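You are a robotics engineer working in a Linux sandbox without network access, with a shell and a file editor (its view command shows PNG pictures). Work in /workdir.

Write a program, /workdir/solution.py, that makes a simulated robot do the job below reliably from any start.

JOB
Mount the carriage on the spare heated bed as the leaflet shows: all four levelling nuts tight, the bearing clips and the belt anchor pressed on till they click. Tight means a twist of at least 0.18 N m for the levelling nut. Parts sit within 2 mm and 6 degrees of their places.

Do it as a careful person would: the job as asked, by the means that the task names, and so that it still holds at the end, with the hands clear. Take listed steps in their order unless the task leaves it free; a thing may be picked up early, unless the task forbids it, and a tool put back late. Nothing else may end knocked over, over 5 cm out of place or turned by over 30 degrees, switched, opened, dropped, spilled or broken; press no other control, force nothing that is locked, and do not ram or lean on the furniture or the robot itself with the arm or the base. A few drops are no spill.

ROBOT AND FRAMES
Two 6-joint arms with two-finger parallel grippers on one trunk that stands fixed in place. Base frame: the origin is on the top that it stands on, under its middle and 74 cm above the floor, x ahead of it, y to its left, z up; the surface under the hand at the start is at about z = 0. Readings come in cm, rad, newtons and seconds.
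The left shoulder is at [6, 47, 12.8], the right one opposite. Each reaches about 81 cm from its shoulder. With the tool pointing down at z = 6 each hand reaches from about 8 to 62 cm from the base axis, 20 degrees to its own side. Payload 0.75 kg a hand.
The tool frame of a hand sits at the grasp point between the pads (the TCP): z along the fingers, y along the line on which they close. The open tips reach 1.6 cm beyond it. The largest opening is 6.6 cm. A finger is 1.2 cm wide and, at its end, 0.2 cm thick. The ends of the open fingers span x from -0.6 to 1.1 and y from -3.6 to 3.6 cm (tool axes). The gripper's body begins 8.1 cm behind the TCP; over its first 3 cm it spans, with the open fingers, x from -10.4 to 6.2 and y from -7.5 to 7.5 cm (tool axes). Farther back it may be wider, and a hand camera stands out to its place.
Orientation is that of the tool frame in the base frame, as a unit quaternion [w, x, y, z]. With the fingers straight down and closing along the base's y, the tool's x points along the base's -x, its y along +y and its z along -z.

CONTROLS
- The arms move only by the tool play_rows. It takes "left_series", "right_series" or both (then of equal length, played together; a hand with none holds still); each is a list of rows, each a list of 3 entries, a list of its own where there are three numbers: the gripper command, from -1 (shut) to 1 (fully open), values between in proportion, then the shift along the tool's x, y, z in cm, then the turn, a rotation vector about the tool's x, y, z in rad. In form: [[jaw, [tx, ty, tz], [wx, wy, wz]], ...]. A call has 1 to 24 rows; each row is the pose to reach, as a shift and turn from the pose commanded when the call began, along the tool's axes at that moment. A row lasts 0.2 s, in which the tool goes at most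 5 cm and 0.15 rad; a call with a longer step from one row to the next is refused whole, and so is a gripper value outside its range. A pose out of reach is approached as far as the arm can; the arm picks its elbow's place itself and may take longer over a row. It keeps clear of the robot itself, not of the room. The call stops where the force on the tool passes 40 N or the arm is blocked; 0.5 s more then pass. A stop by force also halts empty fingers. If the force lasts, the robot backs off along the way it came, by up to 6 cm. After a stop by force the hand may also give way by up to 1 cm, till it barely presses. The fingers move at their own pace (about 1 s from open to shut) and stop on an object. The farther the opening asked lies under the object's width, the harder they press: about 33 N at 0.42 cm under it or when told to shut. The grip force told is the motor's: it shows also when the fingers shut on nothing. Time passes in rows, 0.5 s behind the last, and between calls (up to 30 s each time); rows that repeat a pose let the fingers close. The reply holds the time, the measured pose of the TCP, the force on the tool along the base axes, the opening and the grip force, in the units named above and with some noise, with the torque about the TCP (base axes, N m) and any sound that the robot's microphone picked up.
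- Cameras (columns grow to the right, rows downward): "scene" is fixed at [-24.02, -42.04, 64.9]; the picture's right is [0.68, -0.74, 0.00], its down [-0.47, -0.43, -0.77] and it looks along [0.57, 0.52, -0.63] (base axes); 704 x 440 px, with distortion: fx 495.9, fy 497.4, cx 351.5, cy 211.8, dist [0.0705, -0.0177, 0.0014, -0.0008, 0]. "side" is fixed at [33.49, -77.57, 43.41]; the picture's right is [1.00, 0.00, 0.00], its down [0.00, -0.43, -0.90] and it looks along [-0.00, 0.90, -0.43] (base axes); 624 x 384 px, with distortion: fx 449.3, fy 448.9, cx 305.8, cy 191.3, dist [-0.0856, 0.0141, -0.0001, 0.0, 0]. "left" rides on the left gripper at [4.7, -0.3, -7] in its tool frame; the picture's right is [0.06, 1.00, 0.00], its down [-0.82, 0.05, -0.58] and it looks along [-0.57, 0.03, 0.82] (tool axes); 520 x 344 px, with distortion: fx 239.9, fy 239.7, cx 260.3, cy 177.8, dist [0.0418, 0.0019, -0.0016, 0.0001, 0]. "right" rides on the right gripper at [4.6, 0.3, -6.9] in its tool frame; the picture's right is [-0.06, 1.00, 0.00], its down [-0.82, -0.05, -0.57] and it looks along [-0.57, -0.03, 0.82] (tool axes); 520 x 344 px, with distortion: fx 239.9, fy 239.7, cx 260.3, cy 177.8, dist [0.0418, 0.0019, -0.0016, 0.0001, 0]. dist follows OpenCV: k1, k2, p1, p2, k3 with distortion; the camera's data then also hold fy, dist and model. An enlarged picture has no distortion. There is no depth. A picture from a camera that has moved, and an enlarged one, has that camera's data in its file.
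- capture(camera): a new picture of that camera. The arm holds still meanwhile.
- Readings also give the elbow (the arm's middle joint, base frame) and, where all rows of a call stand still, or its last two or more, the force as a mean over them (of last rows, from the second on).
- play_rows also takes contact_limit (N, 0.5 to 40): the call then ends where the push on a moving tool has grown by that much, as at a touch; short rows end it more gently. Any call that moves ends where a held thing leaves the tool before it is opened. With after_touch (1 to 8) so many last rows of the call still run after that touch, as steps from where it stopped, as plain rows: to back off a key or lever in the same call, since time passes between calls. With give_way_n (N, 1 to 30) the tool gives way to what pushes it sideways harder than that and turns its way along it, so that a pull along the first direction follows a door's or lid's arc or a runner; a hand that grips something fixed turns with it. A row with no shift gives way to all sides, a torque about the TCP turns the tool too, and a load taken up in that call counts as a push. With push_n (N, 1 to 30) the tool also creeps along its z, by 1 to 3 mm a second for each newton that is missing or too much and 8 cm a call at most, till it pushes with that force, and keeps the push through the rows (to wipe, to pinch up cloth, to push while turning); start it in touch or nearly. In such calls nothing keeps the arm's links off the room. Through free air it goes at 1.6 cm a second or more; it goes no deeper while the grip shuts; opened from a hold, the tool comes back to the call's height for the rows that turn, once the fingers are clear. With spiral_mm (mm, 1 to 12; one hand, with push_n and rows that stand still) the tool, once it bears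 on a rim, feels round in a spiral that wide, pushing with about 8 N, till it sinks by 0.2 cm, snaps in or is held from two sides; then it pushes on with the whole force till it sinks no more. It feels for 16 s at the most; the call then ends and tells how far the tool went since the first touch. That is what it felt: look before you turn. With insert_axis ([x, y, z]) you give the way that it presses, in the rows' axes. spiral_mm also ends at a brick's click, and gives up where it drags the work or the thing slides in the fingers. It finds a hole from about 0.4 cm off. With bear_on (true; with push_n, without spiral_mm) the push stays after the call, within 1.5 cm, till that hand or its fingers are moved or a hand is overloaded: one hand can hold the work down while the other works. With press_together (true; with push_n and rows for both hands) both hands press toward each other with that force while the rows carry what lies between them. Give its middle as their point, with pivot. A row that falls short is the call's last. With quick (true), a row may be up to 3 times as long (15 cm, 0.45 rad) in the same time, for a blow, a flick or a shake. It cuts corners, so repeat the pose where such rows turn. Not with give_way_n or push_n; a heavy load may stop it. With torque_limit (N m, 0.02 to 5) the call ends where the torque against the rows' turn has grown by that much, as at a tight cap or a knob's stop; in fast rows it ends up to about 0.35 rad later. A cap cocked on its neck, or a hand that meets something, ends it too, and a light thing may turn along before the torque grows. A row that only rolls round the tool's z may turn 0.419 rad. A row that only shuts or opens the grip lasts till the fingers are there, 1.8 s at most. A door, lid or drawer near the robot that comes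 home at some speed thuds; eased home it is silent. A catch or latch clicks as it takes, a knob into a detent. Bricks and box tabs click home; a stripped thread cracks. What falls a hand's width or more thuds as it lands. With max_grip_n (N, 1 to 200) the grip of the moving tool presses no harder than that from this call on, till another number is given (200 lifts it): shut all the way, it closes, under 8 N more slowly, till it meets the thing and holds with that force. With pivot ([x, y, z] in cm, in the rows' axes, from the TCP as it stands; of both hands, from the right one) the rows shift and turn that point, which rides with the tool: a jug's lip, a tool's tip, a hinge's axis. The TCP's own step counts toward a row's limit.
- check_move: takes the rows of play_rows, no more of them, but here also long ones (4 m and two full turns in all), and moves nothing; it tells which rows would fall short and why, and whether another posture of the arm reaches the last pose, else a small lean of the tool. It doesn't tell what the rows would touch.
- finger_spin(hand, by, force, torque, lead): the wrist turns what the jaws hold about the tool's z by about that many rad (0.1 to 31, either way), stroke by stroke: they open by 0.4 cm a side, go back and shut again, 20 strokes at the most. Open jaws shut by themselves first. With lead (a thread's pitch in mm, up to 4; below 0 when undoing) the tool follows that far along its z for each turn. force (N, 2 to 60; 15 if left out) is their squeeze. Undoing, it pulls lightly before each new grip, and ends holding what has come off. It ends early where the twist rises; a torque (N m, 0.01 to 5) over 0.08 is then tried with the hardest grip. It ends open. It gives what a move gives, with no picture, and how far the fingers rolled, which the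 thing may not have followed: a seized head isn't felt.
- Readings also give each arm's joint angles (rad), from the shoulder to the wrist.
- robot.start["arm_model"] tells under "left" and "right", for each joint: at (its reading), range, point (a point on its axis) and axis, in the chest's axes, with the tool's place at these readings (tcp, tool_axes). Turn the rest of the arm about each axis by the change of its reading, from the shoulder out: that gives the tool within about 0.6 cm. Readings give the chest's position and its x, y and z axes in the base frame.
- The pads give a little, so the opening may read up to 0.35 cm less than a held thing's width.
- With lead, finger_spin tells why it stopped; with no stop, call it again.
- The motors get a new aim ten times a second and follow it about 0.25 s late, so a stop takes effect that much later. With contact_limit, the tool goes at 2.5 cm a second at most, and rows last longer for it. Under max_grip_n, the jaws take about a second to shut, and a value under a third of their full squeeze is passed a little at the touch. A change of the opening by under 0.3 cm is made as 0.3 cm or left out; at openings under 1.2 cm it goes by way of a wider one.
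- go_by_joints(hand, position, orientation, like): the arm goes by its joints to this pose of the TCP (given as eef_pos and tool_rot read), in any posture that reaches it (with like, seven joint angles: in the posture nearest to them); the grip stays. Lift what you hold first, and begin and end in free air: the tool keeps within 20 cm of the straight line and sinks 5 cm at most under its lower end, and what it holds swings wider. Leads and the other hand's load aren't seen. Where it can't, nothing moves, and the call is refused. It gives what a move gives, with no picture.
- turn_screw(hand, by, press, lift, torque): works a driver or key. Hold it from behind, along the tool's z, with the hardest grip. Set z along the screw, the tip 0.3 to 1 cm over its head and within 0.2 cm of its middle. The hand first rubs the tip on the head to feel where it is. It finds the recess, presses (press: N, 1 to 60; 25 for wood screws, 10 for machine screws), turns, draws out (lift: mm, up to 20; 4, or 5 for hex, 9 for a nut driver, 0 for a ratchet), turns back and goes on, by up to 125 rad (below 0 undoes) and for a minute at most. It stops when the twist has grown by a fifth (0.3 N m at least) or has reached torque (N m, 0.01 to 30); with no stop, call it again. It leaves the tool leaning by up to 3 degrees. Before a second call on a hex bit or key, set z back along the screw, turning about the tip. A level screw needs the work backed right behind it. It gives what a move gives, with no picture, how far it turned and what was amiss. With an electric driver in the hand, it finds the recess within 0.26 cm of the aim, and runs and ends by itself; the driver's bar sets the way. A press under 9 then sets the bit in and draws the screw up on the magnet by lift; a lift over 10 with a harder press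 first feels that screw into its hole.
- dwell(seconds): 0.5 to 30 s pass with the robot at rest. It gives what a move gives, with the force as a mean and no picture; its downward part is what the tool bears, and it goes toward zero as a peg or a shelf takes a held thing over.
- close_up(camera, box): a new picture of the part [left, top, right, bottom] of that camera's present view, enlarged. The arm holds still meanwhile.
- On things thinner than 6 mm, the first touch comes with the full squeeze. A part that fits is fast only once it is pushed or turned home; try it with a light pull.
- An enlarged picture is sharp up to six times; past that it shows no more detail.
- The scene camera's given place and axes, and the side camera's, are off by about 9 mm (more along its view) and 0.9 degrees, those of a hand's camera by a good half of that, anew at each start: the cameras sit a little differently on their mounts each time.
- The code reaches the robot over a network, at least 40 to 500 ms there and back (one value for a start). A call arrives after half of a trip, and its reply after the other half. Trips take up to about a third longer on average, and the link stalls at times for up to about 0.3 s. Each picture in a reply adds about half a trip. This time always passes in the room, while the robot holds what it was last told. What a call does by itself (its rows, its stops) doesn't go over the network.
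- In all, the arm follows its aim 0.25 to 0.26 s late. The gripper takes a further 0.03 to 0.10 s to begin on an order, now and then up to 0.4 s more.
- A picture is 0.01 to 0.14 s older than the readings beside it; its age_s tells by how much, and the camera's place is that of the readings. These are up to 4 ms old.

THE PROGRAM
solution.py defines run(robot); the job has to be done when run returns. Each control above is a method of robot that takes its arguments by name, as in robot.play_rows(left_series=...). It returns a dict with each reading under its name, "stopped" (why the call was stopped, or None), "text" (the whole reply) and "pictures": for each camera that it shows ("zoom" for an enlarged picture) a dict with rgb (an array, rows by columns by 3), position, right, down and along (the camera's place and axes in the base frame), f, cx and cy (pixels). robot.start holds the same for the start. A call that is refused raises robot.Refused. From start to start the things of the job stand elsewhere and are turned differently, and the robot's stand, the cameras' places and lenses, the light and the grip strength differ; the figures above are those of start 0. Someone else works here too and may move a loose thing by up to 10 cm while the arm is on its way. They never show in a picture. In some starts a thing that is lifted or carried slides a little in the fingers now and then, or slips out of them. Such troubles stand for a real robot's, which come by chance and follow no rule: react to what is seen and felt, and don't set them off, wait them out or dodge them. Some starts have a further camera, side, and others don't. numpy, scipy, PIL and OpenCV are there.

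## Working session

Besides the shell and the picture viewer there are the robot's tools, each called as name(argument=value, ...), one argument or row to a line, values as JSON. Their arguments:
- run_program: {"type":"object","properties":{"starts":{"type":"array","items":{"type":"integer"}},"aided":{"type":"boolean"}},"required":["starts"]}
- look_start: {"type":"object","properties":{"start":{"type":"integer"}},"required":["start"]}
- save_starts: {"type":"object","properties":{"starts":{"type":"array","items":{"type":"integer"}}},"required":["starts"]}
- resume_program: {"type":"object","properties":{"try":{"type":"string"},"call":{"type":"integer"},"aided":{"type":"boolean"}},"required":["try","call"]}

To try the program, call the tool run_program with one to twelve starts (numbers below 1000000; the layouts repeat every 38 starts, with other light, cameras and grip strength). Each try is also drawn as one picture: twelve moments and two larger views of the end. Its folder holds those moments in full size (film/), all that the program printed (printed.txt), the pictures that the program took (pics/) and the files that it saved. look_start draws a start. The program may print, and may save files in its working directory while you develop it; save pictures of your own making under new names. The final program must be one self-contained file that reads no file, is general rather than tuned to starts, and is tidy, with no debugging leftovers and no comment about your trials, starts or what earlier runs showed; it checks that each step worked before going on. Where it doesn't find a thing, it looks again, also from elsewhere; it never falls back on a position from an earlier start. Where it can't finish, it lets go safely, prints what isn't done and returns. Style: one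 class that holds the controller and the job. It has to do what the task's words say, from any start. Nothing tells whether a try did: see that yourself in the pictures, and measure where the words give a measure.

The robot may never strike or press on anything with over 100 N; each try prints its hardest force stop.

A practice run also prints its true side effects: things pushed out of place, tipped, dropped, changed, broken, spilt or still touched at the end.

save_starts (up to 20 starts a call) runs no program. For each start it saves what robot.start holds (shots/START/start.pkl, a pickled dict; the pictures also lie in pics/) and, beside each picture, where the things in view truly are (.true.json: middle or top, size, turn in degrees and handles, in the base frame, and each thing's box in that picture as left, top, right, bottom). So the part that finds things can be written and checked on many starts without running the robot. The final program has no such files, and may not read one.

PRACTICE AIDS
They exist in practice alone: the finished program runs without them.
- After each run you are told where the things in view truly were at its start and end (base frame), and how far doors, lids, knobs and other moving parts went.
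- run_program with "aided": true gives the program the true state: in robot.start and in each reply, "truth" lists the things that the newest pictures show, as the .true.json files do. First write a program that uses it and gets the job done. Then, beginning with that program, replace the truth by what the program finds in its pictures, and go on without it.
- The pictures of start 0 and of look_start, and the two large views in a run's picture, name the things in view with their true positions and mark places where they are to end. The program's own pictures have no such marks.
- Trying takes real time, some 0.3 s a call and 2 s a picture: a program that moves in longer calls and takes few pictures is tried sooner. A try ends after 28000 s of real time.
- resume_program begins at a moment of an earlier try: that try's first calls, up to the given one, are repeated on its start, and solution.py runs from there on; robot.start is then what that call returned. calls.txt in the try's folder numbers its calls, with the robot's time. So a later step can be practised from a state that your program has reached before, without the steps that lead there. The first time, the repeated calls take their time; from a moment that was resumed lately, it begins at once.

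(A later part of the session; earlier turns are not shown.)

```bash
cd /workdir; cat src/d_control.py
```

```text
# ------------------------------------------------------------------- controller and the job

# How far an arm may be from its drawing: joint zeros, camera seat, and the height and lean of its foot.
ARM_SPREAD = np.r_[0.02, 0.01, 0.01, 0.05, 0.05, 0.08, [1.0] * 3, [0.008] * 3, 0.1, 0.1, 0.1, 0.003, 0.003]
TRAVEL_HEIGHT = 10
JAW_GAP = 1.3
LEANS = (0, 10, -10, 20, -20, 30, -30, 38, -38, 45, -45)
# A part that has tipped over is taken at this lean, and set down leaning the other way.
RIGHTING_LEAN = 38
# In a tight place the jaws may be turned and tipped by so many degrees from a part's faces; it then follows them.
SKEWS = list(product((0, 15, -15), (0, 12, -12)))
ANY_TURN, HALF_TURN = np.arange(0, 360, 15) * DEG, (0, np.pi)
# For each part: the grip that fits it (its spins and leans, the fingertips' height on the part, and where along
# the pads it sits), the turns that leave it the same, the share of its outline that a good fit explains, the
# heights over its seat at which it begins to go in and at which it is surely in, its play there in x and y, and
# whether it snaps on or else how far off its seat a picture may show it.
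KINDS = {
    "spacer": Record(spins=(), leans=LEANS[:5], height=0.6, pad=0.3, turns=ANY_TURN, score=0.5,
                     entry=3.6, inside=3.27, play=(0.1, 0.1), snaps=False, leeway=(0.4, 0.4, 0.4)),
    "carriage": Record(spins=(0, 180), leans=(0,), height=0.12, pad=0.35, turns=HALF_TURN, score=0.6,
                       entry=1.8, inside=1.47, play=(0.1, 0.1), snaps=False, leeway=(0.4, 0.4, 0.3)),
    "nut": Record(spins=(), leans=LEANS[:5], height=0.3, pad=0.3, turns=ANY_TURN, score=0.5,
                  entry=1.4, inside=1.07, play=(0.1, 0.1), snaps=False),
    "bearing": Record(spins=(0, 180), leans=LEANS[:3], height=0.65, pad=0.3, turns=HALF_TURN, score=0.55,
                      entry=0.4, inside=0.18, play=(0.3, 0.06), snaps=False, leeway=(0.25, 0.16, 0.2)),
    "clip": Record(spins=(90, 270), leans=(0,), height=0.8, pad=0.3, turns=HALF_TURN, score=0.6,
                   entry=0.6, inside=0.3, play=(0.2, 0.05), snaps=True),
    "anchor": Record(spins=(0, 90, 180, 270), leans=(0,), height=0.9, pad=0.3, turns=HALF_TURN, score=0.6,
                     entry=0.9, inside=0.3, play=(0.07, 0.07), snaps=True),
}
PLATE_HEIGHT = 2.2
# The steps of the leaflet: each kind of part with its seats in the bed's frame.
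STEPS = {"spacer": [shift(x, y) for x, y in STUDS], "carriage": [shift(z=PLATE_HEIGHT)],
         "nut": [shift(x, y, PLATE_HEIGHT) for x, y in STUDS],
         "bearing": [shift(x, y, PLATE_HEIGHT) for x, y in CRADLES],
         "clip": [shift(x, y, PLATE_HEIGHT) for x, y in CRADLES], "anchor": [shift(z=PLATE_HEIGHT)]}
JOINT_STIFFNESS, WRIST_STIFFNESS, WRIST_FRICTION = 295, 13.3, 0.055
# With the elbow bent less than this, the arm wanders up and down by itself.
STEADY_ELBOW = 0.8
NUT_OPENING, ROLL, TWIST = 5.0, 2.7, 0.31


class Assembler:
    """Drives the two arms and does the job."""

    def __init__(self, robot):
        self.robot = robot
        self.state = robot.start
        self.pictures = robot.start["pictures"]
        self.wood = {name: wood_chroma(picture) for name, picture in self.pictures.items()}
        self.arms = {hand: Record(errors=np.zeros(len(ARM_SPREAD)), command=None, opening=FULL_OPENING,
                                  held=None, fingers=None, sightings=[]) for hand in SIDE}
        self.bed = None
        self.far_edge = np.full(len(GRID), 50.0)
        self.parts = []
        self.mounted = []
        self.bare = None
        self.clicks = 0
        self.surveys = 0
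        self.failures = []

    # ---- readings and calibrated kinematics

    def call(self, control, **arguments):
        reply = getattr(self.robot, control)(**arguments)
        if "left_joint angles" in reply:
            self.state = reply
        self.clicks += any(sound in str(reply.get("heard")) for sound in ("snap", "click"))
        return reply

    def joints(self, hand):
        """The joint readings, refined with the finer reading of the tool's place."""
        joints = np.array(self.state[hand + "_joint angles"])[[0, 1, 3, 4, 5, 6]]
        places = forward(hand, joints + 1e-5 * np.eye(7, 6))[:, :3, 3]
        return joints + 1e-5 * (self.state[hand + "_eef_pos"] - places[6]) @ np.linalg.pinv(places[:6] - places[6])

    def width(self, hand):
        return self.state[hand + "_gripper_width"]

    @staticmethod
    def foot(hand, errors):
        return shift(6, 47 * SIDE[hand]) @ twist(np.r_[errors[12:], 0]) @ shift(-6, -47 * SIDE[hand])

    def tool(self, hand, joints=None, errors=None):
        """The true pose of the tool at some joint readings."""
        joints = self.joints(hand) if joints is None else joints
        errors = self.arms[hand].errors if errors is None else errors
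        return self.foot(hand, errors) @ forward(hand, joints + errors[:6])

    def mount(self, hand, errors=None):
        errors = self.arms[hand].errors if errors is None else errors
        return CAMERA_MOUNT[hand] @ twist(errors[6:12])

    def solve(self, hand, tool, roll=None):
        """The joint readings at which the tool truly has a pose, or None if it is out of reach.

        Coming from a given roll, the wrist stays at the end of its range rather than jump to the other end.
        """
        errors = self.arms[hand].errors
        joints = inverse(hand, inv(self.foot(hand, errors)) @ tool)
        if joints is None:
            return None
        joints = joints - errors[:6]
        if roll is not None:
            joints[5] = np.clip(np.unwrap([roll, joints[5]])[1], *0.999 * JOINT_RANGE[:, 5])
        inside = (joints > JOINT_RANGE[0]).all() and (joints < JOINT_RANGE[1]).all()
        return joints if inside and arm_is_clear(hand, joints) else None

    # ---- motion

    def slack(self, hand, joints):
        held = self.arms[hand].held
        return joint_slack(hand, joints, 0.22 if held and held.kind == "carriage" else 0)

    def resync(self, hand):
        """Makes the arm's command known again after a call that has changed it by itself."""
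        arm, joints = self.arms[hand], self.joints(hand)
        arm.command = joints - np.mean(self.slack(hand, joints), 0)
        target = forward(hand, arm.command)
        try:
            self.call("go_by_joints", hand=hand, position=target[:3, 3].tolist(), like=self.state[hand + "_joint angles"],
                      orientation=np.roll(Rotation.from_matrix(target[:3, :3]).as_quat(), 1).tolist())
        except self.robot.Refused:
            arm.command = joints

    def send(self, hand, commands):
        """Plays joint commands as rows. Returns the last reply; a stop ends the series."""
        arm, dense = self.arms[hand], []
        for before, after in zip([arm.command] + commands, commands):
            for count in range(int(np.abs(after - before).max() / 0.15) + 1, 200):
                between = np.linspace(before, after, count + 1)
                steps = untwist(inv(forward(hand, between[:-1])) @ forward(hand, between[1:]))
                if length(steps[:, :3]).max() < 4.5 and length(steps[:, 3:]).max() < 0.14:
                    break
            dense += list(between[1:])
        for batch in np.array_split(np.array(dense), (len(dense) + 19) // 20):
            steps = untwist(inv(forward(hand, arm.command)) @ forward(hand, batch))
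            reply = self.play(hand, steps, batch[-1])
            if reply["stopped"]:
                break
        return reply

    def play(self, hand, steps, command, **limits):
        """Plays shifts and turns that end at a joint command."""
        arm = self.arms[hand]
        jaw = float(np.clip(2 * arm.opening / FULL_OPENING - 1, -1, 1))
        reply = self.call("play_rows", **{hand + "_series": [[jaw, step[:3], step[3:]] for step in steps.tolist()]}, **limits)
        arm.command = command
        if reply["stopped"] or "out of reach" in reply["text"]:
            self.resync(hand)
        if arm.held and self.width(hand) < arm.held.width - 0.5:
            raise InterruptedError(f"the {arm.held.kind} has slipped out of the {hand} hand")
        return reply

    def roll(self, hand, angle, pace=0.41, **limits):
        """Rolls the tool about its own axis to an angle, clockwise from the middle of its range."""
        command = self.arms[hand].command
        way = angle + SIDE[hand] * command[5]
        shares = np.r_[np.linspace(0, 1, int(abs(way) / pace) + 2)[1:], 1]
        return self.play(hand, np.outer(shares, (0, 0, 0, 0, 0, way)), np.r_[command[:5], -SIDE[hand] * angle], **limits)

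    def follow(self, hand, path):
        """Drives the joints through a path of readings, leading each by its friction."""
        arm, here = self.arms[hand], self.joints(hand)
        moving = np.abs(np.array(path) - here).max(0) > 4e-4
        lag, commands, previous = here - arm.command, [], here
        for joints in path:
            rising, falling = self.slack(hand, joints)
            if np.abs(joints - here).max() < 0.1:
                rising, falling = np.minimum(rising, lag), np.maximum(falling, lag)
            step = (joints - previous) * moving
            lag = np.where(step > 0, rising, np.where(step < 0, falling, lag))
            commands += [] if commands else [here - lag]
            commands.append(joints - lag)
            previous = joints
        self.send(hand, commands)

    @staticmethod
    def eased(rows):
        """Shares of a way that takes about so many rows, beginning and ending gently."""
        time = np.linspace(0, 1, int(1.3 * rows) + 3)[1:]
        return time - 0.7 * np.sin(2 * np.pi * time) / (2 * np.pi)

    def line(self, hand, target, speed=12):
        """Moves the tool straight to a true pose, as far as the arm reaches."""
        start = self.tool(hand)
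        step = untwist(inv(start) @ target)
        rows = max(length(step[:3]) / (0.2 * speed), length(step[3:]) / 0.1)
        path = [self.joints(hand)]
        for share in self.eased(rows):
            joints = self.solve(hand, start @ twist(share * step), path[-1][5])
            path += [] if joints is None else [joints]
        if len(path) > 1:
            self.follow(hand, path[1:])

    def swing(self, hand, goal):
        """Moves by the joints to a set of readings."""
        here = self.joints(hand)
        rows = np.abs((goal - here) / (0.07, 0.07, 0.09, 0.11, 0.11, 0.11)).max()
        self.follow(hand, [here + share * (goal - here) for share in self.eased(rows)])

    def relax(self, hand):
        """Puts each joint's command in the middle of its friction, where the joint doesn't creep."""
        joints = self.joints(hand)
        self.send(hand, list(np.linspace(self.arms[hand].command, joints - np.mean(self.slack(hand, joints), 0), 4)[1:]))

    def radius(self, hand):
        return length(self.tool(hand)[:2, 3] - shoulder(hand)[:2])

    def sink(self, hand, depth):
        """Lowers or lifts the tool a little by the shoulder alone, which gives the cleanest path."""
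        arm, joints = self.arms[hand], self.joints(hand)
        goal = arm.command.copy()
        goal[1] = joints[1] + depth / self.radius(hand) - self.slack(hand, joints)[int(depth < 0)][1]
        self.send(hand, list(np.linspace(arm.command, goal, 5)[1:]))

    def hover(self, hand, tool, height):
        """Goes to where the shoulder alone can lower the tool by a height into a pose."""
        joints = self.solve(hand, tool)
        if joints is not None:
            self.line(hand, self.tool(hand, joints - SHOULDER * height / self.radius(hand)), speed=6)
            self.relax(hand)

    def trim(self, hand, offset, goal, tolerance, twist_tolerance):
        """Steers the wrist until a frame on the tool, lowered by the shoulder, would land on a goal."""
        def miss(joints):
            for _ in range(2):
                joints = joints + SHOULDER * ((self.tool(hand, joints) @ offset)[2, 3] - goal[2, 3]) / radius
            landed = self.tool(hand, joints) @ offset
            return np.r_[goal[:2, 3] - landed[:2, 3], heading(goal @ inv(landed))]

        radius = self.radius(hand)
        for attempt in range(10):
            joints = self.joints(hand)
            error = miss(joints)
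            self.say('  trim', error * [1, 1, 57])
            if length(error[:2]) < tolerance * (1 + attempt / 10) and abs(error[2]) < twist_tolerance * (1 + attempt / 10):
                break
            step = -np.linalg.solve(jacobian(miss, joints)[:, 3:], error)
            command = self.arms[hand].command + np.r_[0, 0, 0, step] * (1 if length(error[:2]) > 0.15 else 0.7)
            command[3:] = np.clip(command, *JOINT_RANGE)[3:]
            # The robot ignores very small changes, so the shoulder makes a detour within its friction.
            self.send(hand, [command - 0.005 * SHOULDER, command] * 2)

    def feel_down(self, hand, offset, height, step=0.25):
        """Lowers a frame on the tool to a height, or until it meets something. Tells how far above it stays."""
        def above():
            return (self.tool(hand) @ offset)[2, 3] - height

        self.sink(hand, max(above() - 2 * step, 0.1))
        pressed, softness = 0, max(1, (self.radius(hand) / 46) ** 2)
        while above() > 0.05 and pressed < softness * (0.3 if above() < 3 * step else 0.6):
            before, way = above(), min(step, above() + 0.05)
            command = self.arms[hand].command + SHOULDER * way / self.radius(hand)
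            self.send(hand, [command] * 2)
            pressed = max(0, pressed + way - before + above())
            self.say('  feel %.2f %.2f' % (above(), pressed), (self.tool(hand) @ offset)[:2, 3], self.state[hand + '_wrist_force'])
        return above()

    def press(self, hand, force):
        """Pushes straight down with about a force (N), to which the shoulder and the elbow each give their share."""
        arm, joints = self.arms[hand], self.joints(hand)
        rising, falling = self.slack(hand, joints)
        goal = joints - (rising + (falling - rising) * (1 - SHOULDER) / 2)
        goal += joint_torques(hand, joints, [(5, (0, 0, -force), TIP)]) / JOINT_STIFFNESS
        goal = np.where((0, 1, 1, 0, 0, 0), goal, arm.command)
        self.send(hand, list(np.linspace(arm.command, goal, 4)[1:]) + [goal])

    def clearance(self, tool, opening, blocks=()):
        """Least room between the hand and the table, the trunk, the leaflets and some blocks."""
        points = hand_points(opening)
        margin = np.clip(-0.12 * points[:, 2], 0, 1)
        points = apply(tool, points)
        x, y, z = points.T
        trunk = np.hypot(x + 0.35 * np.maximum(z - 11, 0), y) - np.interp(z, (4, 7, 11, 13, 40), (5.1, 4.3, 3.5, 2.3, 7))
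        gaps = [z + 0.3, trunk, np.maximum((np.interp(y, GRID, self.far_edge) - x) * 0.9 + z * 0.43, z - 30)]
        for frame, half, radius, top in blocks:
            local = apply(inv(frame), points)
            gaps.append(np.maximum(beside(local, half) - radius, local[:, 2] - top))
        return (np.min(gaps, 0) - margin).min()

    def travel(self, hand, target):
        """Goes to a pose by way of a height at which the hand passes over everything."""
        arm, goal = self.arms[hand], self.raised(hand, target, 0)
        for other in SIDE.keys() - {hand}:
            if self.tool(other)[1, 3] * SIDE[other] < 42 and target[1, 3] * SIDE[hand] < 46:
                self.park(other)
        ends = [self.tool(hand), target]
        for height in range(TRAVEL_HEIGHT, 34, 4):
            ways = [self.raised(hand, end, height) for end in ends]
            tools = self.tool(hand, np.linspace(*ways, 15))
            if min(min(self.clearance(tool, arm.opening), tool[2, 3] - 8.5) for tool in tools[1:-1]) > 0.5:
                break
        if ends[0][2, 3] < height - 0.5:
            self.line(hand, self.tool(hand, ways[0]), speed=18)
        self.swing(hand, ways[1])
        if length(ways[1] - goal) > 1e-3:
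            self.line(hand, self.tool(hand, goal), speed=18)

    def raised(self, hand, tool, height):
        """Joint readings for a pose lifted to a height, drawn toward the shoulder as far as need be."""
        inward = unit(shoulder(hand)[:2] - tool[:2, 3])
        for distance in np.arange(0, 30, 0.5):
            joints = self.solve(hand, shift(*distance * inward, max(0, height - tool[2, 3])) @ tool)
            if joints is not None:
                return joints
        return self.joints(hand)

    def park(self, hand):
        self.travel(hand, shift(34, 47 * SIDE[hand], 20) @ DOWN)

    # ---- pictures

    def look(self, hand, at=None, zoom=1):
        """A picture from a hand, with the camera's calibrated pose; enlarged round a point if one is given."""
        camera = self.tool(hand) @ self.mount(hand)
        if zoom == 1:
            picture = self.call("capture", camera=hand)["pictures"][hand]
        else:
            whole = make_view(self.pictures[hand], self.wood[hand])
            whole.pose, size = camera, np.array(whole.free.shape[::-1])
            corner = np.clip(project(whole, np.eye(4), at) - size / zoom / 2, 0, size - size / zoom)
            area = np.r_[corner, corner + size / zoom].astype(int).tolist()
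            picture = self.call("close_up", camera=hand, box=area)["pictures"]["zoom"]
        view = make_view(picture, self.wood[hand])
        view.pose, view.tool, view.joints = camera, self.tool(hand), self.joints(hand)
        hulls = [(hull + (0, self.width(hand) / 2, 0)) * (1, side, 1) for hull in FINGER_HULLS for side in (-1, 1)]
        view.free = 1 - silhouette(view, view.tool, hulls, 3)
        return view

    def viewpoint(self, hand, point, distance, spin=0.0, lean=0.0, way=0.0):
        """A clear tool pose that points at a place from a distance, leaning as little as it must, or None."""
        swing = np.arctan2(*(point - shoulder(hand))[1::-1])
        for out, extra in product(sorted(np.arange(-25, 56, 5) * DEG, key=abs), (0, 0.5, -0.5, 1.2, -1.2)):
            tool = (shift(*point) @ turn(Z, swing) @ turn(Y, -out) @ turn(Z, way) @ turn(Y, -lean)
                    @ turn(Z, spin - swing + extra - way) @ DOWN @ shift(z=-distance))
            if self.solve(hand, tool) is not None and self.clearance(tool, FULL_OPENING) > 1:
                return tool
        return None

    def look_at(self, hand, place, distance, spin=0.0, short=0):
        """Goes and takes a picture of a place, pointing so far short of it. Gives None if the hand can't get there."""
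        tool = self.viewpoint(hand, apply(shift(*place[:2]) @ turn(Z, spin), (-short, 0, 0)), distance, spin)
        if tool is None:
            return None
        self.travel(hand, tool)
        return self.look(hand)

    # ---- calibration

    def see_fingers(self, hand):
        """Measures where the camera sits on the hand from the outline of the open fingers."""
        view = self.look(hand)
        view.free[:] = 1
        fit = track(view, lambda frame: finger_marks(self.width(hand), (inv(frame) @ view.pose)[:3, 3]), view.tool, [1] * 3 + [0.008] * 3,
                    (28, 20, 12, 6, 3, 2))
        if fit.score > 0.7:
            arm = self.arms[hand]
            arm.fingers = Record(seen=inv(view.pose) @ fit.pose, weights=self.whitening(fit.information, 0.005))
            arm.errors[6:12] = untwist(inv(arm.fingers.seen @ CAMERA_MOUNT[hand]))

    @staticmethod
    def whitening(information, floor, noise=0):
        """Weights that turn the error of a fitted pose into numbers of about one."""
        spread = inv(information / 2 + 1e-6 * np.eye(6)) + np.diag([floor] * 3 + [floor / 30] * 3) ** 2 + noise
        return np.linalg.cholesky(inv(spread)).T

    def see_bed(self, hand):
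        """Adds a measurement of the bed from where the hand is to its calibration."""
        view = self.look(hand)
        fit = fit_bed(view, self.bed)
        if fit:
            seen = inv(view.pose) @ fit.pose
            wobble = 7e-4 * jacobian(lambda joints: untwist(inv(self.tool(hand, joints) @ self.mount(hand) @ seen) @ fit.pose), view.joints)
            self.arms[hand].sightings.append((view.joints, seen, self.whitening(fit.information, 0.01, wobble @ wobble.T)))

    def adjust(self):
        """Fits both arms' errors and the bed's place to all that the cameras have measured."""
        def unpack(scaled):
            bed = shift(*scaled[:2] * 3) @ self.bed @ turn(Z, scaled[2] * 0.1)
            return bed, dict(zip(SIDE, scaled[3:].reshape(2, -1) * ARM_SPREAD))

        def misses(scaled):
            bed, errors = unpack(scaled)
            out = [scaled]
            for hand, arm in self.arms.items():
                mount = self.mount(hand, errors[hand])
                if arm.fingers:
                    out.append(arm.fingers.weights @ untwist(inv(mount @ arm.fingers.seen)))
                if arm.sightings:
                    joints, seen, weights = map(np.array, zip(*arm.sightings))
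                    apart = untwist(inv(self.tool(hand, joints, errors[hand]) @ mount @ seen) @ bed)
                    out.append(np.einsum("nij,nj->ni", weights, apart).ravel())
            return np.concatenate(out)

        start = np.concatenate([np.zeros(3)] + [arm.errors / ARM_SPREAD for arm in self.arms.values()])
        start = least_squares(misses, start, max_nfev=6).x
        self.bed, errors = unpack(least_squares(misses, start, loss="soft_l1", f_scale=2, max_nfev=30).x)
        for hand, arm in self.arms.items():
            arm.errors = errors[hand]

    def find_bed(self):
        """Finds the bed with the left hand: where the first pictures show red, or else here and there on the table."""
        views = [make_view(picture, self.wood[name]) for name, picture in self.pictures.items()]
        places = [guess[:2, 3] for view in views for guess in red_places(view)[:1]]
        places = [place for place in places if length(place - shoulder("left")[:2]) < 65]
        for place, spin in product(places + list(product((32, 22, 42), (10, 25, -5))), (0, -0.8)):
            for _ in range(2):
                view = self.look_at("left", place, 23, spin, 7)
                reds = red_places(view) if view else []
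                fits = [fit for fit in (fit_bed(view, guess) for guess in reds) if fit and tilt(fit.pose) < 0.2]
                if fits:
                    bed = max(fits, key=lambda fit: fit.count).pose
                    self.bed = shift(*bed[:2, 3], BED_HEIGHT) @ turn(Z, heading(bed) % np.pi)
                    self.far_edge[:] = self.bed[0, 3] + 18
                    return
                if not reds:
                    break
                place = reds[0][:2, 3]
        raise RuntimeError("the bed was not found")

    def calibrate(self, hand):
        arm = self.arms[hand]
        for k, spin in enumerate([0, 0.9, 1.7, 2.5, -2.5, -1.7, -0.9, 0.2, 1.3, 2.1, -2.1, -1.3, -0.4, 0.5]):
            if len(arm.sightings) >= 8 and arm.fingers:
                return
            distance, spin = (13, 19)[k % 2], spin + np.arctan2(*(self.bed[:3, 3] - shoulder(hand))[1::-1])
            tool = self.viewpoint(hand, self.bed[:3, 3], distance, spin)
            aim = self.bed[:3, 3] + (0 if tool is None else 4 * tool[:3, 0] * (1, 1, 0))
            tool = self.viewpoint(hand, aim, distance, spin, 0.2, 2.4 * k)
            if tool is None:
                continue
            self.travel(hand, tool)
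            if not arm.fingers:
                self.see_fingers(hand)
            self.see_bed(hand)
            if len(arm.sightings) == 2:
                self.adjust()
        if len(arm.sightings) < 5:
            raise RuntimeError(f"the {hand} arm could not be calibrated on the bed")
```

```bash
cd /workdir; cat src/e_find.py
```

```text
    # ---- finding the parts

    def known_work(self, view):
        """The pixels in which a picture shows the carriage or what is mounted."""
        placed = [(self.bed @ part.pose, part) for part in self.mounted]
        placed += [(part.pose, part) for part in self.parts if part.rest is CARRIAGE]
        hulls = [apply(frame, hull) for frame, part in placed for hull in part.rest.hulls]
        return silhouette(view, np.eye(4), [hull for hull in hulls if apply(inv(view.pose), hull)[:, 2].min() > 1], 3)

    def notice(self, view):
        """Brings the list of loose parts up to date with a picture."""
        work = self.known_work(view)
        for kind in RESTS:
            for border in patches(view, kind):
                loose = work[border[:, 1], border[:, 0]].mean() < 0.5 and stands_alone(view, border)
                found = guesses(view, border, kind, 0) if loose else []
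                if found and found[0].share > 0.5 and self.on_table(found[0].pose[:3, 3]):
                    part = next(guess for guess in found if guess.rest is RESTS[kind][0])
                    part.range = length(part.pose[:3, 3] - view.pose[:3, 3])
                    same = [old for old in self.loose(kind) if length(old.pose[:2, 3] - part.pose[:2, 3]) < 1.5]
                    if not same and part.range < 48:
                        self.parts.append(part)
                    elif same and part.range < same[0].range:
                        vars(same[0]).update(vars(part))

    def loose(self, kind):
        return [part for part in self.parts if part.kind == kind]

    def forget(self, part):
        self.parts = [other for other in self.parts if other is not part]

    def on_table(self, place):
        return (beside(apply(inv(self.bed), place), (12.5, 10)) > 0 and length(place[:2] - self.bed[:2, 3]) < 58
                and place[0] < np.interp(place[1], GRID, self.far_edge) + 1)

    def survey(self, hand):
        """Looks over a hand's half of the table, each time from other places."""
        if hand == "right":
            y = self.bed[1, 3] - 27
            stops = [(x, y, 0) for x in (4, 15, 26, 37, 48)]
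        else:
            y = self.bed[1, 3] + 12
            stops = [(x, y, 0) for x in (50, 39, 28)] + [(25, y, 2.4), (14, y - 8, 2.4)]
        ahead, aside, turned = [(0, 0, 0), (5, 8, 0.4), (8, -8, -0.4), (-3, 0, 1.6)][self.surveys % 4]
        views = [self.look_at(hand, (x + ahead, y + aside), 23, spin + turned) for x, y, spin in stops]
        return [view for view in views if view]

    def take_stock(self, views):
        """Maps the table and lists the loose parts anew."""
        self.parts = self.loose("carriage")
        for view in views:
            view.unknown = view.free & ~self.known_work(view)
        if not self.surveys:
            self.far_edge, self.bare = far_edge(views, self.bed[0, 3] + 13), bare_table(views)
        self.surveys += 1
        for view in views:
            self.notice(view)

    def find_carriage(self):
        """Looks over the left of the table until the carriage is seen."""
        self.parts = [part for part in self.parts if part.kind != "carriage"]
        for spin, (x, y) in product((0, 1.2), ((27, 42), (20, 44), (36, 42), (26, 32), (40, 30), (48, 44))):
            view = self.look_at("left", (x, y), 26, spin)
            part = view and Record(kind="carriage", rest=CARRIAGE, pose=rough_carriage(view))
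            if part and self.refit(view, part):
                self.parts.append(part)
                return
        raise RuntimeError("the carriage was not found")

    def look_for(self, hand, part):
        """Looks round the place of a part that is no longer there, from several sides if need be."""
        self.forget(part)
        if part.kind == "carriage":
            self.find_carriage()
            return
        known = len(self.loose(part.kind))
        for spin in heading(self.tool(hand) @ DOWN) + np.array([0, 1.6, -1.6, 3.1]):
            view = self.look_at(hand, part.pose[:2, 3], 21, spin, 5)
            if view:
                self.notice(view)
            if len(self.loose(part.kind)) > known:
                return
```

```bash
cd /workdir; cat src/f_handle.py
```

```text
    # ---- choosing grips

    def blocks(self, besides=None):
        """What stands on the table, as frames with their half sides, corner radii and heights."""
        out = [(self.bed, (12.4, 9.9), 0, 0.3)] + [(self.bed @ shift(x, y), (0, 0), 0.9, STUD_HEIGHT) for x, y in STUDS]
        for frame, parts in ((np.eye(4), self.parts), (self.bed, self.mounted)):
            out += [(frame @ part.pose, *block) for part in parts if part is not besides for block in part.rest.blocks]
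        return out

    @staticmethod
    def grips(name, rest, direct):
        """Ways to hold a part, each with the tool's pose in the part's frame.

        A direct grip is for fitting the part, or for righting it if it has tipped over. Any other just moves it.
        """
        kind, skews, grips = KINDS[name], SKEWS[:1], []
        spins, leans, height = range(0, 360, 15) if rest.round else kind.spins, kind.leans, kind.height
        if not direct:
            spins = spins if rest.round else (rest.side, (rest.side + 180) % 360) if rest.righted else (0, 90, 180, 270)
            skews = SKEWS[:1] if name == "nut" else SKEWS[:3] if rest.round else SKEWS
            leans, height = LEANS, max(0.3, rest.size[2] - 1.15)
        elif rest.righted:
            skews, spins, leans, height = SKEWS[::3], (rest.side,), (RIGHTING_LEAN,), rest.size[2] / 2 - 0.5
        for (turned, tipped), lean, spin in product(skews, leans, spins):
            tips = shift(z=height + 0.5 * abs(np.sin(lean * DEG)) + abs(tipped) / 60) @ turn(Z, spin * DEG)
            skew = tips @ turn(Z, turned * DEG) @ turn(X, tipped * DEG) @ inv(tips)
            grips.append(Record(tool=skew @ tips @ turn(Y, lean * DEG) @ DOWN @ shift(-kind.pad, 0, -TIP[2]), skew=skew,
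                                width=rest.size[0 if spin % 180 == 90 else 1], style=(lean, 0 if rest.round else spin),
                                height=height, deeper=0.15 if direct else height - 0.1,
                                cost=abs(lean) / 10 + (spin not in kind.spins) * (not rest.round) + abs(turned) / 4 + abs(tipped) / 4))
        return grips

    def seat_grips(self, hand, kind, seat):
        """The fitting grips with which a hand can bring a part to a seat."""
        grips, costs = self.grips(kind, CARRIAGE if kind == "carriage" else RESTS[kind][0], True), {}
        for grip in grips:
            if grip.style not in costs:
                place = self.best_turn(hand, kind, inv(grip.tool), self.bed @ seat)
                steady = place is not None and self.solve(hand, place @ grip.tool)[2] > STEADY_ELBOW
                costs[grip.style] = self.effort(hand, place @ grip.tool) if steady else np.inf
            grip.cost += costs[grip.style]
        return [grip for grip in grips if np.isfinite(grip.cost)]

    def reaches(self, hand, tool, opening, blocks=()):
        """Whether a hand can come down to a pose with room to spare."""
        above = shift(z=4) @ tool
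        return (self.solve(hand, tool) is not None and self.solve(hand, above) is not None
                and self.clearance(tool, opening, blocks) > 0.2 and self.clearance(above, opening) > 0.2)

    def effort(self, hand, tool):
        """Prefers a wrist near the middle of its range and an arm that isn't stretched."""
        joints = self.solve(hand, tool)
        if joints is None:
            return np.inf
        return 0.2 * abs(joints[5]) + 0.5 * abs(joints[3]) + 5 * max(0, STEADY_ELBOW + 0.15 - joints[2])

    def failures_at(self, part):
        return [failure for failure in self.failures if length(failure.place - part.pose[:2, 3]) < 2.5]

    def best_grip(self, hand, part, grips, blocks=None):
        """Of some grips, the one that is easiest where the part lies, or None."""
        blocks = self.blocks(part) if blocks is None else blocks
        near = [block for block in blocks if length(block[0][:2, 3] - part.pose[:2, 3]) < 14 + max(block[1])]
        best, failed = None, [(failure.hand, failure.style) for failure in self.failures_at(part)]
        for grip in grips:
            tool, opening = part.pose @ grip.tool, grip.width + JAW_GAP
            if (best is None or grip.cost < best.cost) and self.reaches(hand, tool, opening, near):
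                cost = grip.cost + self.effort(hand, tool) + 2 * max(0, 0.7 - self.clearance(tool, opening, near))
                cost += 2 * len(failed) + 3 * failed.count((hand, grip.style))
                if best is None or cost < best.cost:
                    best = Record(**{**vars(grip), "cost": cost})
        return best

    def best_turn(self, hand, kind, offset, place):
        """Of the equal ways to set a held part at a place, an easy one in which the camera faces the work, or None."""
        def cost(way):
            tool = way @ inv(offset)
            return self.effort(hand, tool) + 0.07 * tool[:2, 0] @ (self.bed[:2, 3] - place[:2, 3])

        ways = [place @ turn(Z, angle) for angle in KINDS[kind].turns]
        ways = [way for way in ways if self.reaches(hand, way @ shift(z=max(0, KINDS[kind].entry - 2)) @ inv(offset), 4)
                and np.isfinite(cost(way))]
        return min(ways, key=cost, default=None)

    # ---- picking up

    def set_jaws(self, hand, opening):
        arm = self.arms[hand]
        arm.opening = opening
        self.send(hand, [arm.command] * 2)

    def refit(self, view, part):
        """Fits a loose part closely in a picture. Tells whether it is there."""
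        if part.kind == "carriage":
            fit = track_shape(view, part.rest.body, part.pose, (1, 1, 0.4, 0.08, 0.08, 0.1), (14, 10, 6, 4, 3, 2))
            found = fit.score > KINDS[part.kind].score and fit.count > 70
            part.pose = fit.pose if found else part.pose
            return found
        if part.kind == "bearing":
            starts = [Record(rest=rest, pose=find_bearing(view, part.pose, rest.round)) for rest in RESTS["bearing"]]
        else:
            starts = [guess for border in patches(view, part.kind) for guess in guesses(view, border, part.kind, part.pose[2, 3])
                      if length(guess.pose[:2, 3] - part.pose[:2, 3]) < 2] + [Record(rest=part.rest, pose=part.pose)]
        fits = [(track_part(view, part.kind, start.rest.body, start.pose, (0.5, 0.5, 0.07, 0.004, 0.004, 0.3), (10, 6, 3, 2)), start.rest)
                for start in starts if start.pose is not None]
        fit, rest = max(fits, key=lambda found: found[0].count * found[0].score, default=(None, None))
        if fit is None or fit.score < KINDS[part.kind].score + 0.05 * bool(rest.righted) or fit.count < 20:
            return False
        angle = 0 if rest.round else heading(fit.pose)
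        if rest is part.rest and not rest.round and np.cos(angle - heading(part.pose)) < 0:
            angle += np.pi
        part.rest, part.pose = rest, shift(*fit.pose[:3, 3]) @ turn(Z, angle)
        return True

    def pick(self, hand, part, grips):
        """Takes a loose part with one of some grips, looking at it twice on the way. Tells whether the hand holds it."""
        def find_again():
            if self.refit(self.look(hand, part.pose[:3, 3], 1 if rest is CARRIAGE else 2.5), part):
                self.say('found', part.kind, part.pose[:3, 3], part.rest.size) if part.rest.righted or rest.righted else 0
                return part.rest is rest
            self.look_for(hand, part)
            return False

        arm, rest, grip = self.arms[hand], part.rest, self.best_grip(hand, part, grips)
        arm.opening = min(FULL_OPENING, grip.width + JAW_GAP)
        self.travel(hand, shift(z=4) @ part.pose @ grip.tool)
        grip = find_again() and self.best_grip(hand, part, grips)
        if not grip:
            return False
        tool = part.pose @ grip.tool
        arm.opening = min(FULL_OPENING, grip.width + JAW_GAP)
        if length(untwist(inv(self.tool(hand)) @ tool)[3:]) > 0.5:
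            self.swing(hand, self.raised(hand, shift(z=4) @ tool, 0))
        self.line(hand, shift(z=rest.size[2] - grip.height + 0.7) @ tool)
        return find_again() and self.reaches(hand, part.pose @ grip.tool, arm.opening) and self.grasp(hand, part, grip)

    def grasp(self, hand, part, grip):
        """Comes down on a part from just above, shuts the jaws and lifts. Tells whether the hand holds it."""
        tips = part.pose @ grip.tool @ shift(*TIP)
        self.hover(hand, part.pose @ grip.tool, 0.8)
        self.trim(hand, shift(*TIP), tips, 0.12, 0.03)
        self.level_tips(hand, tips[2, 3] - grip.deeper, tips[2, 3] + 0.22)
        astray = apply(self.tool(hand), TIP) - tips[:3, 3]
        if length(astray[:2]) > 0.55 or not -grip.deeper - 0.15 < astray[2] < 0.37:
            self.say('ASTRAY', astray)
            self.line(hand, shift(z=4) @ self.tool(hand), speed=8)
            return False
        offset = inv(self.tool(hand)) @ part.pose @ grip.skew
        if part.kind != "spacer":
            # A hard part is touched lightly first, so that it doesn't jump.
            self.set_jaws(hand, grip.width - 0.15)
        self.set_jaws(hand, 0)
        if abs(self.width(hand) - grip.width) > 0.45:
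            self.say('missed', self.width(hand), grip.width)
            self.let_go(hand)
            return False
        self.forget(part)
        self.arms[hand].held = Record(kind=part.kind, rest=part.rest, width=self.width(hand), grip=grip, origin=part.pose,
                                      offset=shift(y=-offset[1, 3]) @ offset)
        self.say('picked', part.kind, part.pose[:3, 3], offset[:3, 3], self.width(hand), hand, grip.style, untwist(grip.skew)[3:] * 57, astray)
        self.line(hand, shift(z=3) @ self.tool(hand), speed=6)
        return True

    def let_go(self, hand):
        self.arms[hand].held = None
        self.set_jaws(hand, self.width(hand) + 1)
        self.line(hand, shift(z=4) @ self.tool(hand), speed=8)

    def free_spots(self):
        """Places on the bare table with room round them, those between the two arms first."""
        bare = cv2.erode(self.bare.astype(np.uint8), np.ones((5, 5)))
        spots = np.array([(x, y, 0) for x in range(12, 50, 2) for y in range(-24, 40, 2) if bare[x + 90, y + 90]])
        for frame, half, radius, _ in self.blocks():
            spots = spots[beside(apply(inv(frame), spots), half) > radius + 4]
        return spots[np.argsort(length(spots - (18, 0, 0)))]

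    def best_spot(self, hand, offset, takers):
        """Where a hand can put down a part, if possible so that one of the takers' grips gets it from there."""
        options, blocks = [], self.blocks()
        for spot, angle in product(self.free_spots()[:100], np.arange(0, 360, 30) * DEG):
            part = Record(pose=shift(*spot) @ turn(Z, angle))
            if self.reaches(hand, part.pose @ inv(offset), 4.5, blocks):
                grips = [self.best_grip(taker, part, grips) for taker, grips in takers.items()]
                cost = min((grip.cost for grip in grips if grip), default=50)
                options.append((cost + self.effort(hand, part.pose @ inv(offset)), part.pose))
            if sum(cost < 50 or not takers for cost, _ in options) > 15:
                break
        return min(options, key=lambda option: option[0], default=(0, self.arms[hand].held.origin))[1]

    def carry_level(self, hand, start, goal):
        """Takes the carriage between its stand and the bed, turning it only over the bed, where its corners have room."""
        offset, (x, y) = self.arms[hand].held.offset, self.bed[:2, 3]
        if self.tool("right")[1, 3] > -42:
            self.park("right")
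        ends = []
        for end in (start, goal):
            stops = [end[:2, 3], (x, end[1, 3]), (x, y)] if abs(end[1, 3] - y) > 5 else [(x, y)]
            ends.append([shift(*stop, self.bed[2, 3] + 7.5) @ turn(Z, heading(end)) @ inv(offset) for stop in stops])
        for tool in ends[0]:
            self.line(hand, tool)
        self.swing(hand, self.raised(hand, ends[1][-1], 0))
        for tool in ends[1][-2::-1]:
            self.line(hand, tool)
        self.line(hand, goal @ inv(offset), speed=6)

    def put_down(self, hand, takers):
        """Sets the held part down: the carriage on its stand, any other where one of the takers' grips can get it."""
        held = self.arms[hand].held
        for _ in range(4):
            if held.rest is CARRIAGE:
                place = held.origin
                self.carry_level(hand, self.tool(hand) @ held.offset, shift(z=2) @ place)
            else:
                place = self.best_spot(hand, held.offset, takers)
                self.travel(hand, shift(z=3) @ place @ inv(held.offset))
            self.hover(hand, place @ inv(held.offset), 0.7)
            if self.feel_down(hand, held.offset, place[2, 3] - 0.2) < 0.7:
                break
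            self.say('NO ROOM', place[:3, 3])
            self.bare[tuple(np.searchsorted(GRID, place[:2, 3]))] = False
        self.relax(hand)
        landed = self.tool(hand) @ held.offset
        self.parts.append(Record(kind=held.kind, rest=held.rest, range=0,
                                 pose=shift(*landed[:2, 3], place[2, 3]) @ turn(Z, heading(landed))))
        self.let_go(hand)

    def fetch(self, kind, seat):
        """Gets a part into a hand that can bring it to a seat, by way of the table if need be. Gives that hand."""
        def direct(hand, rest):
            return self.grips(kind, rest, True) if rest.righted else fitting[hand]

        def moving(hand, rest):
            return [] if rest is CARRIAGE else self.grips(kind, rest, False)

        def easiest(grips_of, failures):
            options = [(self.best_grip(hand, part, grips_of(hand, part.rest)), hand, part, grips_of)
                       for hand, part in product(SIDE, self.loose(kind)) if len(self.failures_at(part)) <= failures]
            return min((option for option in options if option[0]), key=lambda option: option[0].cost + (option[1] == "left"), default=None)

        fitting = {hand: self.seat_grips(hand, kind, seat) for hand in SIDE}
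        for _ in range(18):
            option = easiest(direct, 0) or easiest(moving, 2) or easiest(direct, 3)
            if option is None:
                self.say('SEARCH', kind)
                self.failures = []
                if kind == "carriage":
                    self.find_carriage()
                else:
                    self.take_stock([view for hand in SIDE for view in self.survey(hand)])
                continue
            grip, hand, part, grips_of = option
            attempt = Record(place=part.pose[:2, 3], hand=hand, style=grip.style)
            if not self.pick(hand, part, grips_of(hand, part.rest)):
                self.failures.append(attempt)
                continue
            self.failures, held = [], self.arms[hand].held
            if grips_of is direct:
                if not held.rest.righted:
                    return hand
                held.offset, held.rest = held.offset @ held.rest.frame @ inv(held.rest.righted.frame), held.rest.righted
            self.put_down(hand, {taker: direct(taker, held.rest) for taker in SIDE})
        raise RuntimeError(f"no {kind} could be picked up")

    # ---- guiding a part home

    def see_held(self, hand, view):
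        """Measures how the held part sits in the fingers, and hides it in the picture."""
        held = self.arms[hand].held
        fit = track_part(view, held.kind, held.rest.body, view.tool @ held.offset, (0.15, 0.15, 0.1, 0.03, 0.03, 0.05), (14, 8, 4, 2))
        if fit.score > KINDS[held.kind].score:
            held.offset = inv(view.tool) @ fit.pose
        view.free = view.free & ~silhouette(view, view.tool @ held.offset, held.rest.hulls, 4)
        return fit

    def work_shape(self, kind):
        """What guides a kind of part to its seat, before all else that is mounted so far, in the bed's frame."""
        guides, backdrop = list(SOLIDS["bed"]), list(SOLIDS["nest"])
        if kind in ("bearing", "clip", "anchor"):
            guides, backdrop = [], guides + backdrop
        for part in self.mounted:
            solids = [solid for solid in moved(part.pose, part.rest.solids) if solid[2] not in ("hole", "wood")]
            guiding = part.kind == "spacer" if kind == "carriage" else part.kind == "carriage"
            (guides if guiding else backdrop).extend(solids)
        return shape(guides, backdrop)

    def gauge(self, hand, work, zooms=(1, 2.5)):
        """Sees the held part and the work in the same pictures. Gives the work's pose as this hand sees it."""
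        held = self.arms[hand].held
        prior, spread = self.bed, np.array((0.2, 0.2, 0.02, 0.002, 0.002, 0.006) if held.kind == "spacer" else (0.3, 0.3, 0.2, 0.01, 0.01, 0.01))
        for zoom in (1,) if held.rest is CARRIAGE else zooms:
            view = self.look(hand, (self.tool(hand) @ held.offset)[:3, 3], zoom)
            seen = self.see_held(hand, view)
            fit = track_shape(view, self.work_shape(held.kind), prior, spread, (10, 6, 3, 2), work)
            self.say('gauge %.2f %.2f/%d' % (seen.score, fit.score, fit.count), untwist(inv(self.bed) @ fit.pose) * [1, 1, 1, 57, 57, 57], held.offset[:3, 3], held.offset[2, :2] * 57)
            if fit.score > 0.5:
                work, prior, spread = fit.pose, fit.pose, spread / 10
        return work
```

```bash
cd /workdir; cat src/g_place.py
```

```text
    def engage(self, hand, seat):
        """Brings the held part into its seat, pressing it on if it snaps. Gives the seat's pose, or None if it won't go in."""
        held = self.arms[hand].held
        kind, clicks = KINDS[held.kind], self.clicks
        place = self.best_turn(hand, held.kind, held.offset, self.bed @ seat)
        if place is None:
            return None
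        seat, level = inv(self.bed) @ place, kind.entry
        if held.rest is CARRIAGE:
            self.carry_level(hand, self.tool(hand) @ held.offset, place @ shift(z=level + 2))
        else:
            self.travel(hand, place @ shift(z=level + 2.2) @ inv(held.offset))
        work = self.gauge(hand, self.bed, (1,))
        self.hover(hand, work @ seat @ shift(z=level) @ inv(held.offset), 0.8)
        # The odds of where the seat truly is, as seen from where the pictures put it. Each miss lowers them there.
        offsets = np.array(list(product(np.arange(-0.4, 0.41, 0.02), repeat=2)))
        odds = (1 + (length(offsets) / 0.12) ** 2) ** -1.5
        for _ in range(14):
            work = self.gauge(hand, work)
            place = work @ seat @ shift(*offsets[odds.argmax()])
            self.trim(hand, held.offset, place @ shift(z=level), 0.04, 0.1 if held.rest.round else 0.005)
            height = self.feel_down(hand, held.offset, place[2, 3] + kind.inside - 0.12) + kind.inside - 0.12
            self.say('stop %.2f' % height, offsets[odds.argmax()], self.tool(hand)[:3, :3].T @ ((self.tool(hand) @ held.offset)[:3, 3] - (work @ seat)[:3, 3]))
            if height < kind.inside and (not kind.snaps or self.snap_on(hand, clicks)):
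                return work @ seat
            landed = (inv(work @ seat) @ self.tool(hand) @ held.offset)[:2, 3]
            play = kind.play[::-1] if height > kind.entry + 0.1 else kind.play
            odds *= 1 - 0.8 * np.exp(-length((offsets - landed) / play) ** 2)
            level = np.clip(height, kind.entry - 0.15, kind.entry + 0.3)
            self.sink(hand, min(height - level, 0) - 0.55)
            self.relax(hand)
        self.line(hand, shift(z=3) @ self.tool(hand), speed=6)
        return None

    def snap_on(self, hand, clicks):
        """Presses the held part harder and harder. Tells whether more than so many clicks have been heard by then."""
        for force in (10, 16, 22, 27, 31, 34):
            if self.clicks == clicks:
                self.press(hand, force)
                self.say('press', force, (self.tool(hand) @ self.arms[hand].held.offset)[:3, 3], self.state[hand + '_wrist_force'], self.clicks - clicks)
        self.relax(hand)
        return self.clicks > clicks

    def level_tips(self, hand, low, high):
        """Brings the open fingertips between two heights."""
        for _ in range(6):
            height = apply(self.tool(hand), TIP)[2]
            if low < height < high:
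                return
            if height > high:
                self.feel_down(hand, shift(*TIP), high - 0.15, 0.15)
            else:
                self.sink(hand, height - min(high, low + 0.4))
            self.relax(hand)

    def grip_nut(self, hand, nut, place):
        """Takes a new hold of a nut on its stud, with the wrist wound back. Gives the nut's pose, or None."""
        for _ in range(6):
            self.set_jaws(hand, NUT_OPENING)
            plate = self.bed[2, 3] + PLATE_HEIGHT + (0.3 if self.joints(hand)[2] > STEADY_ELBOW else 0.7)
            self.level_tips(hand, plate, plate + 4)
            if abs(self.joints(hand)[5] - SIDE[hand] * ROLL) > 0.05:
                self.roll(hand, -ROLL)
            seen = self.sight(self.look(hand, place[:3, 3], 2), nut, place)
            if seen is None:
                continue
            place = shift(*seen[:3, 3])
            goal = shift(*seen[:2, 3], seen[2, 3] + 0.4) @ turn(Z, heading(self.tool(hand))) @ turn(X, np.pi)
            self.trim(hand, shift(0.28, 0, TIP[2]), goal, 0.1, 0.1)
            self.level_tips(hand, seen[2, 3] + 0.25, seen[2, 3] + 0.6)
            self.set_jaws(hand, 0)
            self.say('  grip', (inv(self.tool(hand)) @ place)[:3, 3], self.width(hand))
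            if 3 < self.width(hand) < 3.5 and 0.17 < apply(self.tool(hand), TIP)[2] - seen[2, 3] < 0.68:
                return place
        return None

    def tighten(self, hand):
        """Turns a gripped nut on in small steps, up to TWIST. Gives the greatest twist that it has taken."""
        twists = []
        for angle in np.arange(0.12, 1.3, 0.12):
            self.roll(hand, angle - ROLL, 0.07)
            torque = self.send(hand, [self.arms[hand].command] * 4)[hand + "_wrist_torque"][2]
            lag = abs(self.joints(hand)[5] - self.arms[hand].command[5])
            twists.append((torque + WRIST_STIFFNESS * lag) / 2 - WRIST_FRICTION)
            if twists[-1] > TWIST or twists[-1] < max(twists) - 0.2 or self.width(hand) < 3.1:
                break
        self.say('tighten', np.array(twists), torque, lag, self.width(hand))
        return max(twists)

    def screw_down(self, nut):
        """Turns a nut down its stud, stroke by stroke, with the hand that is less stretched there. Tells whether it is tight."""
        place = self.bed @ nut.pose @ shift(z=0.4)
        grips = [grip for grip in self.grips("nut", nut.rest, True) if grip.style[0] == 0]
        options = [(hand, self.solve(hand, place @ grip.tool), place @ grip.tool) for hand, grip in product(SIDE, grips)]
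        hand, _, tool = max((option for option in options if option[1] is not None),
                            key=lambda option: option[1][2] + SIDE[option[0]] * option[1][5] / 10)
        self.arms[hand].opening = NUT_OPENING
        self.travel(hand, shift(z=2.5) @ tool)
        self.hover(hand, tool, 1.2)
        seated, twist = False, 0
        for _ in range(20):
            place = self.grip_nut(hand, nut, place)
            if place is None:
                break
            if seated:
                twist = self.tighten(hand)
                if twist > TWIST:
                    break
                seated = twist > 0.1
            else:
                reply = self.roll(hand, ROLL, torque_limit=0.12)
                seated = "torque" in (reply["stopped"] or "")
                self.say('stroke', seated, (inv(self.tool(hand)) @ place)[:3, 3], self.joints(hand)[5].round(2), self.width(hand), reply[hand + '_wrist_torque'])
        self.let_go(hand)
        return twist > TWIST

    def sight(self, view, part, place):
        """Where a picture shows a part that should be on the work at about a place, or None."""
        others = [solid for other in self.mounted if other is not part for solid in moved(inv(part.pose) @ other.pose, other.rest.solids)]
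        body = shape(part.rest.solids, others + moved(inv(part.pose), SOLIDS["bed"]))
        # A bearing that has caught on a stop of its cradle shows that by its slant.
        turns = (0.15, 0.001, 0.01) if part.kind == "bearing" else (0.03, 0.03, 0.03)
        fit = max((track_part(view, part.kind, body, place, (0.3, 0.3, 0.15, *turns), reaches)
                   for reaches in ((4, 3, 2), (14, 8, 4, 2))), key=lambda fit: fit.count)
        self.say('sight', part.kind, '%.2f/%d' % (fit.score, fit.count), untwist(inv(self.bed @ part.pose) @ fit.pose) * [1, 1, 1, 57, 57, 57])
        return fit.pose if fit.score > 0.7 * KINDS[part.kind].score and length(fit.pose[:3, 3] - place[:3, 3]) < 0.7 else None

    def misfit(self, hand, part):
        """The shift and turn of a part from its seat, from a picture that shows it and the work; None if it isn't there."""
        seat = self.bed @ part.pose
        for zoom in (1, 1, 1) if part.rest is CARRIAGE else (1.5, 2.5, 1):
            view = self.look(hand, seat[:3, 3], zoom)
            around = Record(**{**vars(view), "free": view.free & ~silhouette(view, seat, part.rest.hulls, 8)})
            work = track_shape(around, self.work_shape(part.kind), self.bed, (0.3, 0.3, 0.15, 0.01, 0.01, 0.01), (10, 6, 3, 2))
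            place = (work.pose if work.score > 0.5 else self.bed) @ part.pose
            seen = self.sight(view, part, place)
            if seen is not None:
                error = untwist(inv(place) @ seen)
                self.say('misfit', part.kind, '%.2f/%d' % (work.score, work.count), error * [1, 1, 1, 57, 57, 57])
                return error
            self.line(hand, shift(z=1) @ self.tool(hand) @ turn(Z, 0.3))
        return None

    def make_fast(self, hand, part):
        """Tells whether a part that has been let go sits as it should: a nut tight, and any other in its place."""
        if part.kind == "nut":
            return self.screw_down(part) or self.screw_down(part)
        if KINDS[part.kind].snaps:
            return True
        error = self.misfit(hand, part)
        return error is not None and (np.abs(error[:3]) < KINDS[part.kind].leeway).all() and tilt(twist(error)) < 3.3 * DEG

    def fit_part(self, hand, seat):
        """Puts the held part in its seat. Tells whether it sits there; if not, it goes back on the table."""
        held = self.arms[hand].held
        place = self.engage(hand, seat)
        if place is not None:
            if held.kind in ("spacer", "carriage"):
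                self.line(hand, place @ shift(z=0.5) @ inv(held.offset), speed=4)
            if held.kind in ("carriage", "nut"):
                self.feel_down(hand, held.offset, place[2, 3] - 0.3)
            self.relax(hand)
            self.let_go(hand)
            part = Record(kind=held.kind, rest=held.rest, pose=seat)
            if self.make_fast(hand, part):
                self.say('== fitted', held.kind)
                self.mounted.append(part)
                return True
            self.say('AMISS', held.kind)
            part.pose, held.grip.tool, held.grip.skew = place, inv(held.offset), np.eye(4)
            if held.kind == "nut" or not self.grasp(hand, part, held.grip):
                self.look_for(hand, part)
                return False
            self.arms[hand].held.origin = held.origin
        self.say('SET ASIDE', held.kind)
        self.put_down(hand, {})
        return False

    # ---- the job

    def mount_part(self, kind, seat):
        for _ in range(6):
            try:
                if self.fit_part(self.fetch(kind, seat), seat):
                    return
            except InterruptedError as slip:
                self.say('SLIP', slip)
                hand = next(hand for hand, arm in self.arms.items() if arm.held)
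                part = Record(kind=kind, pose=self.tool(hand) @ self.arms[hand].held.offset)
                self.let_go(hand)
                self.look_for(hand, part)
        raise RuntimeError(f"a {kind} could not be fitted")

    def prepare(self):
        """Calibrates both arms and finds the parts."""
        for hand in SIDE:
            self.resync(hand)
        self.park("right")
        self.find_bed()
        views = []
        for hand in SIDE:
            self.calibrate(hand)
            self.adjust()
            views += self.survey(hand)
            if hand == "left":
                self.find_carriage()
        self.take_stock(views)
        self.say(self.bed[:3, 3], [(p.kind[:2], *p.pose[:2, 3].round(1).tolist()) for p in self.parts])

    def clear_hands(self):
        """Sets down what the hands still hold, and takes them out of the way."""
        for hand, arm in sorted(self.arms.items(), key=lambda item: self.tool(item[0])[2, 3]):
            try:
                if arm.held:
                    self.line(hand, shift(z=3) @ self.tool(hand), speed=6)
                    self.put_down(hand, {})
                elif self.width(hand) > arm.opening + 0.5:
                    self.let_go(hand)
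                self.park(hand)
            except (InterruptedError, self.robot.Refused) as trouble:
                arm.held = None
                print(f"The {hand} hand could not be cleared: {trouble}")

    def work(self):
        """Does the whole job, or as much of it as can be done, and ends with the hands clear."""
        try:
            self.prepare()
            for kind, seats in STEPS.items():
                for seat in seats:
                    self.mount_part(kind, seat)
        except (RuntimeError, ValueError, self.robot.Refused) as trouble:
            self.say(traceback.format_exc())
            missing = {kind: len(seats) - sum(part.kind == kind for part in self.mounted) for kind, seats in STEPS.items()}
            print(f"Not done: {trouble}. Still to be mounted:", {kind: count for kind, count in missing.items() if count})
        self.clear_hands()
```

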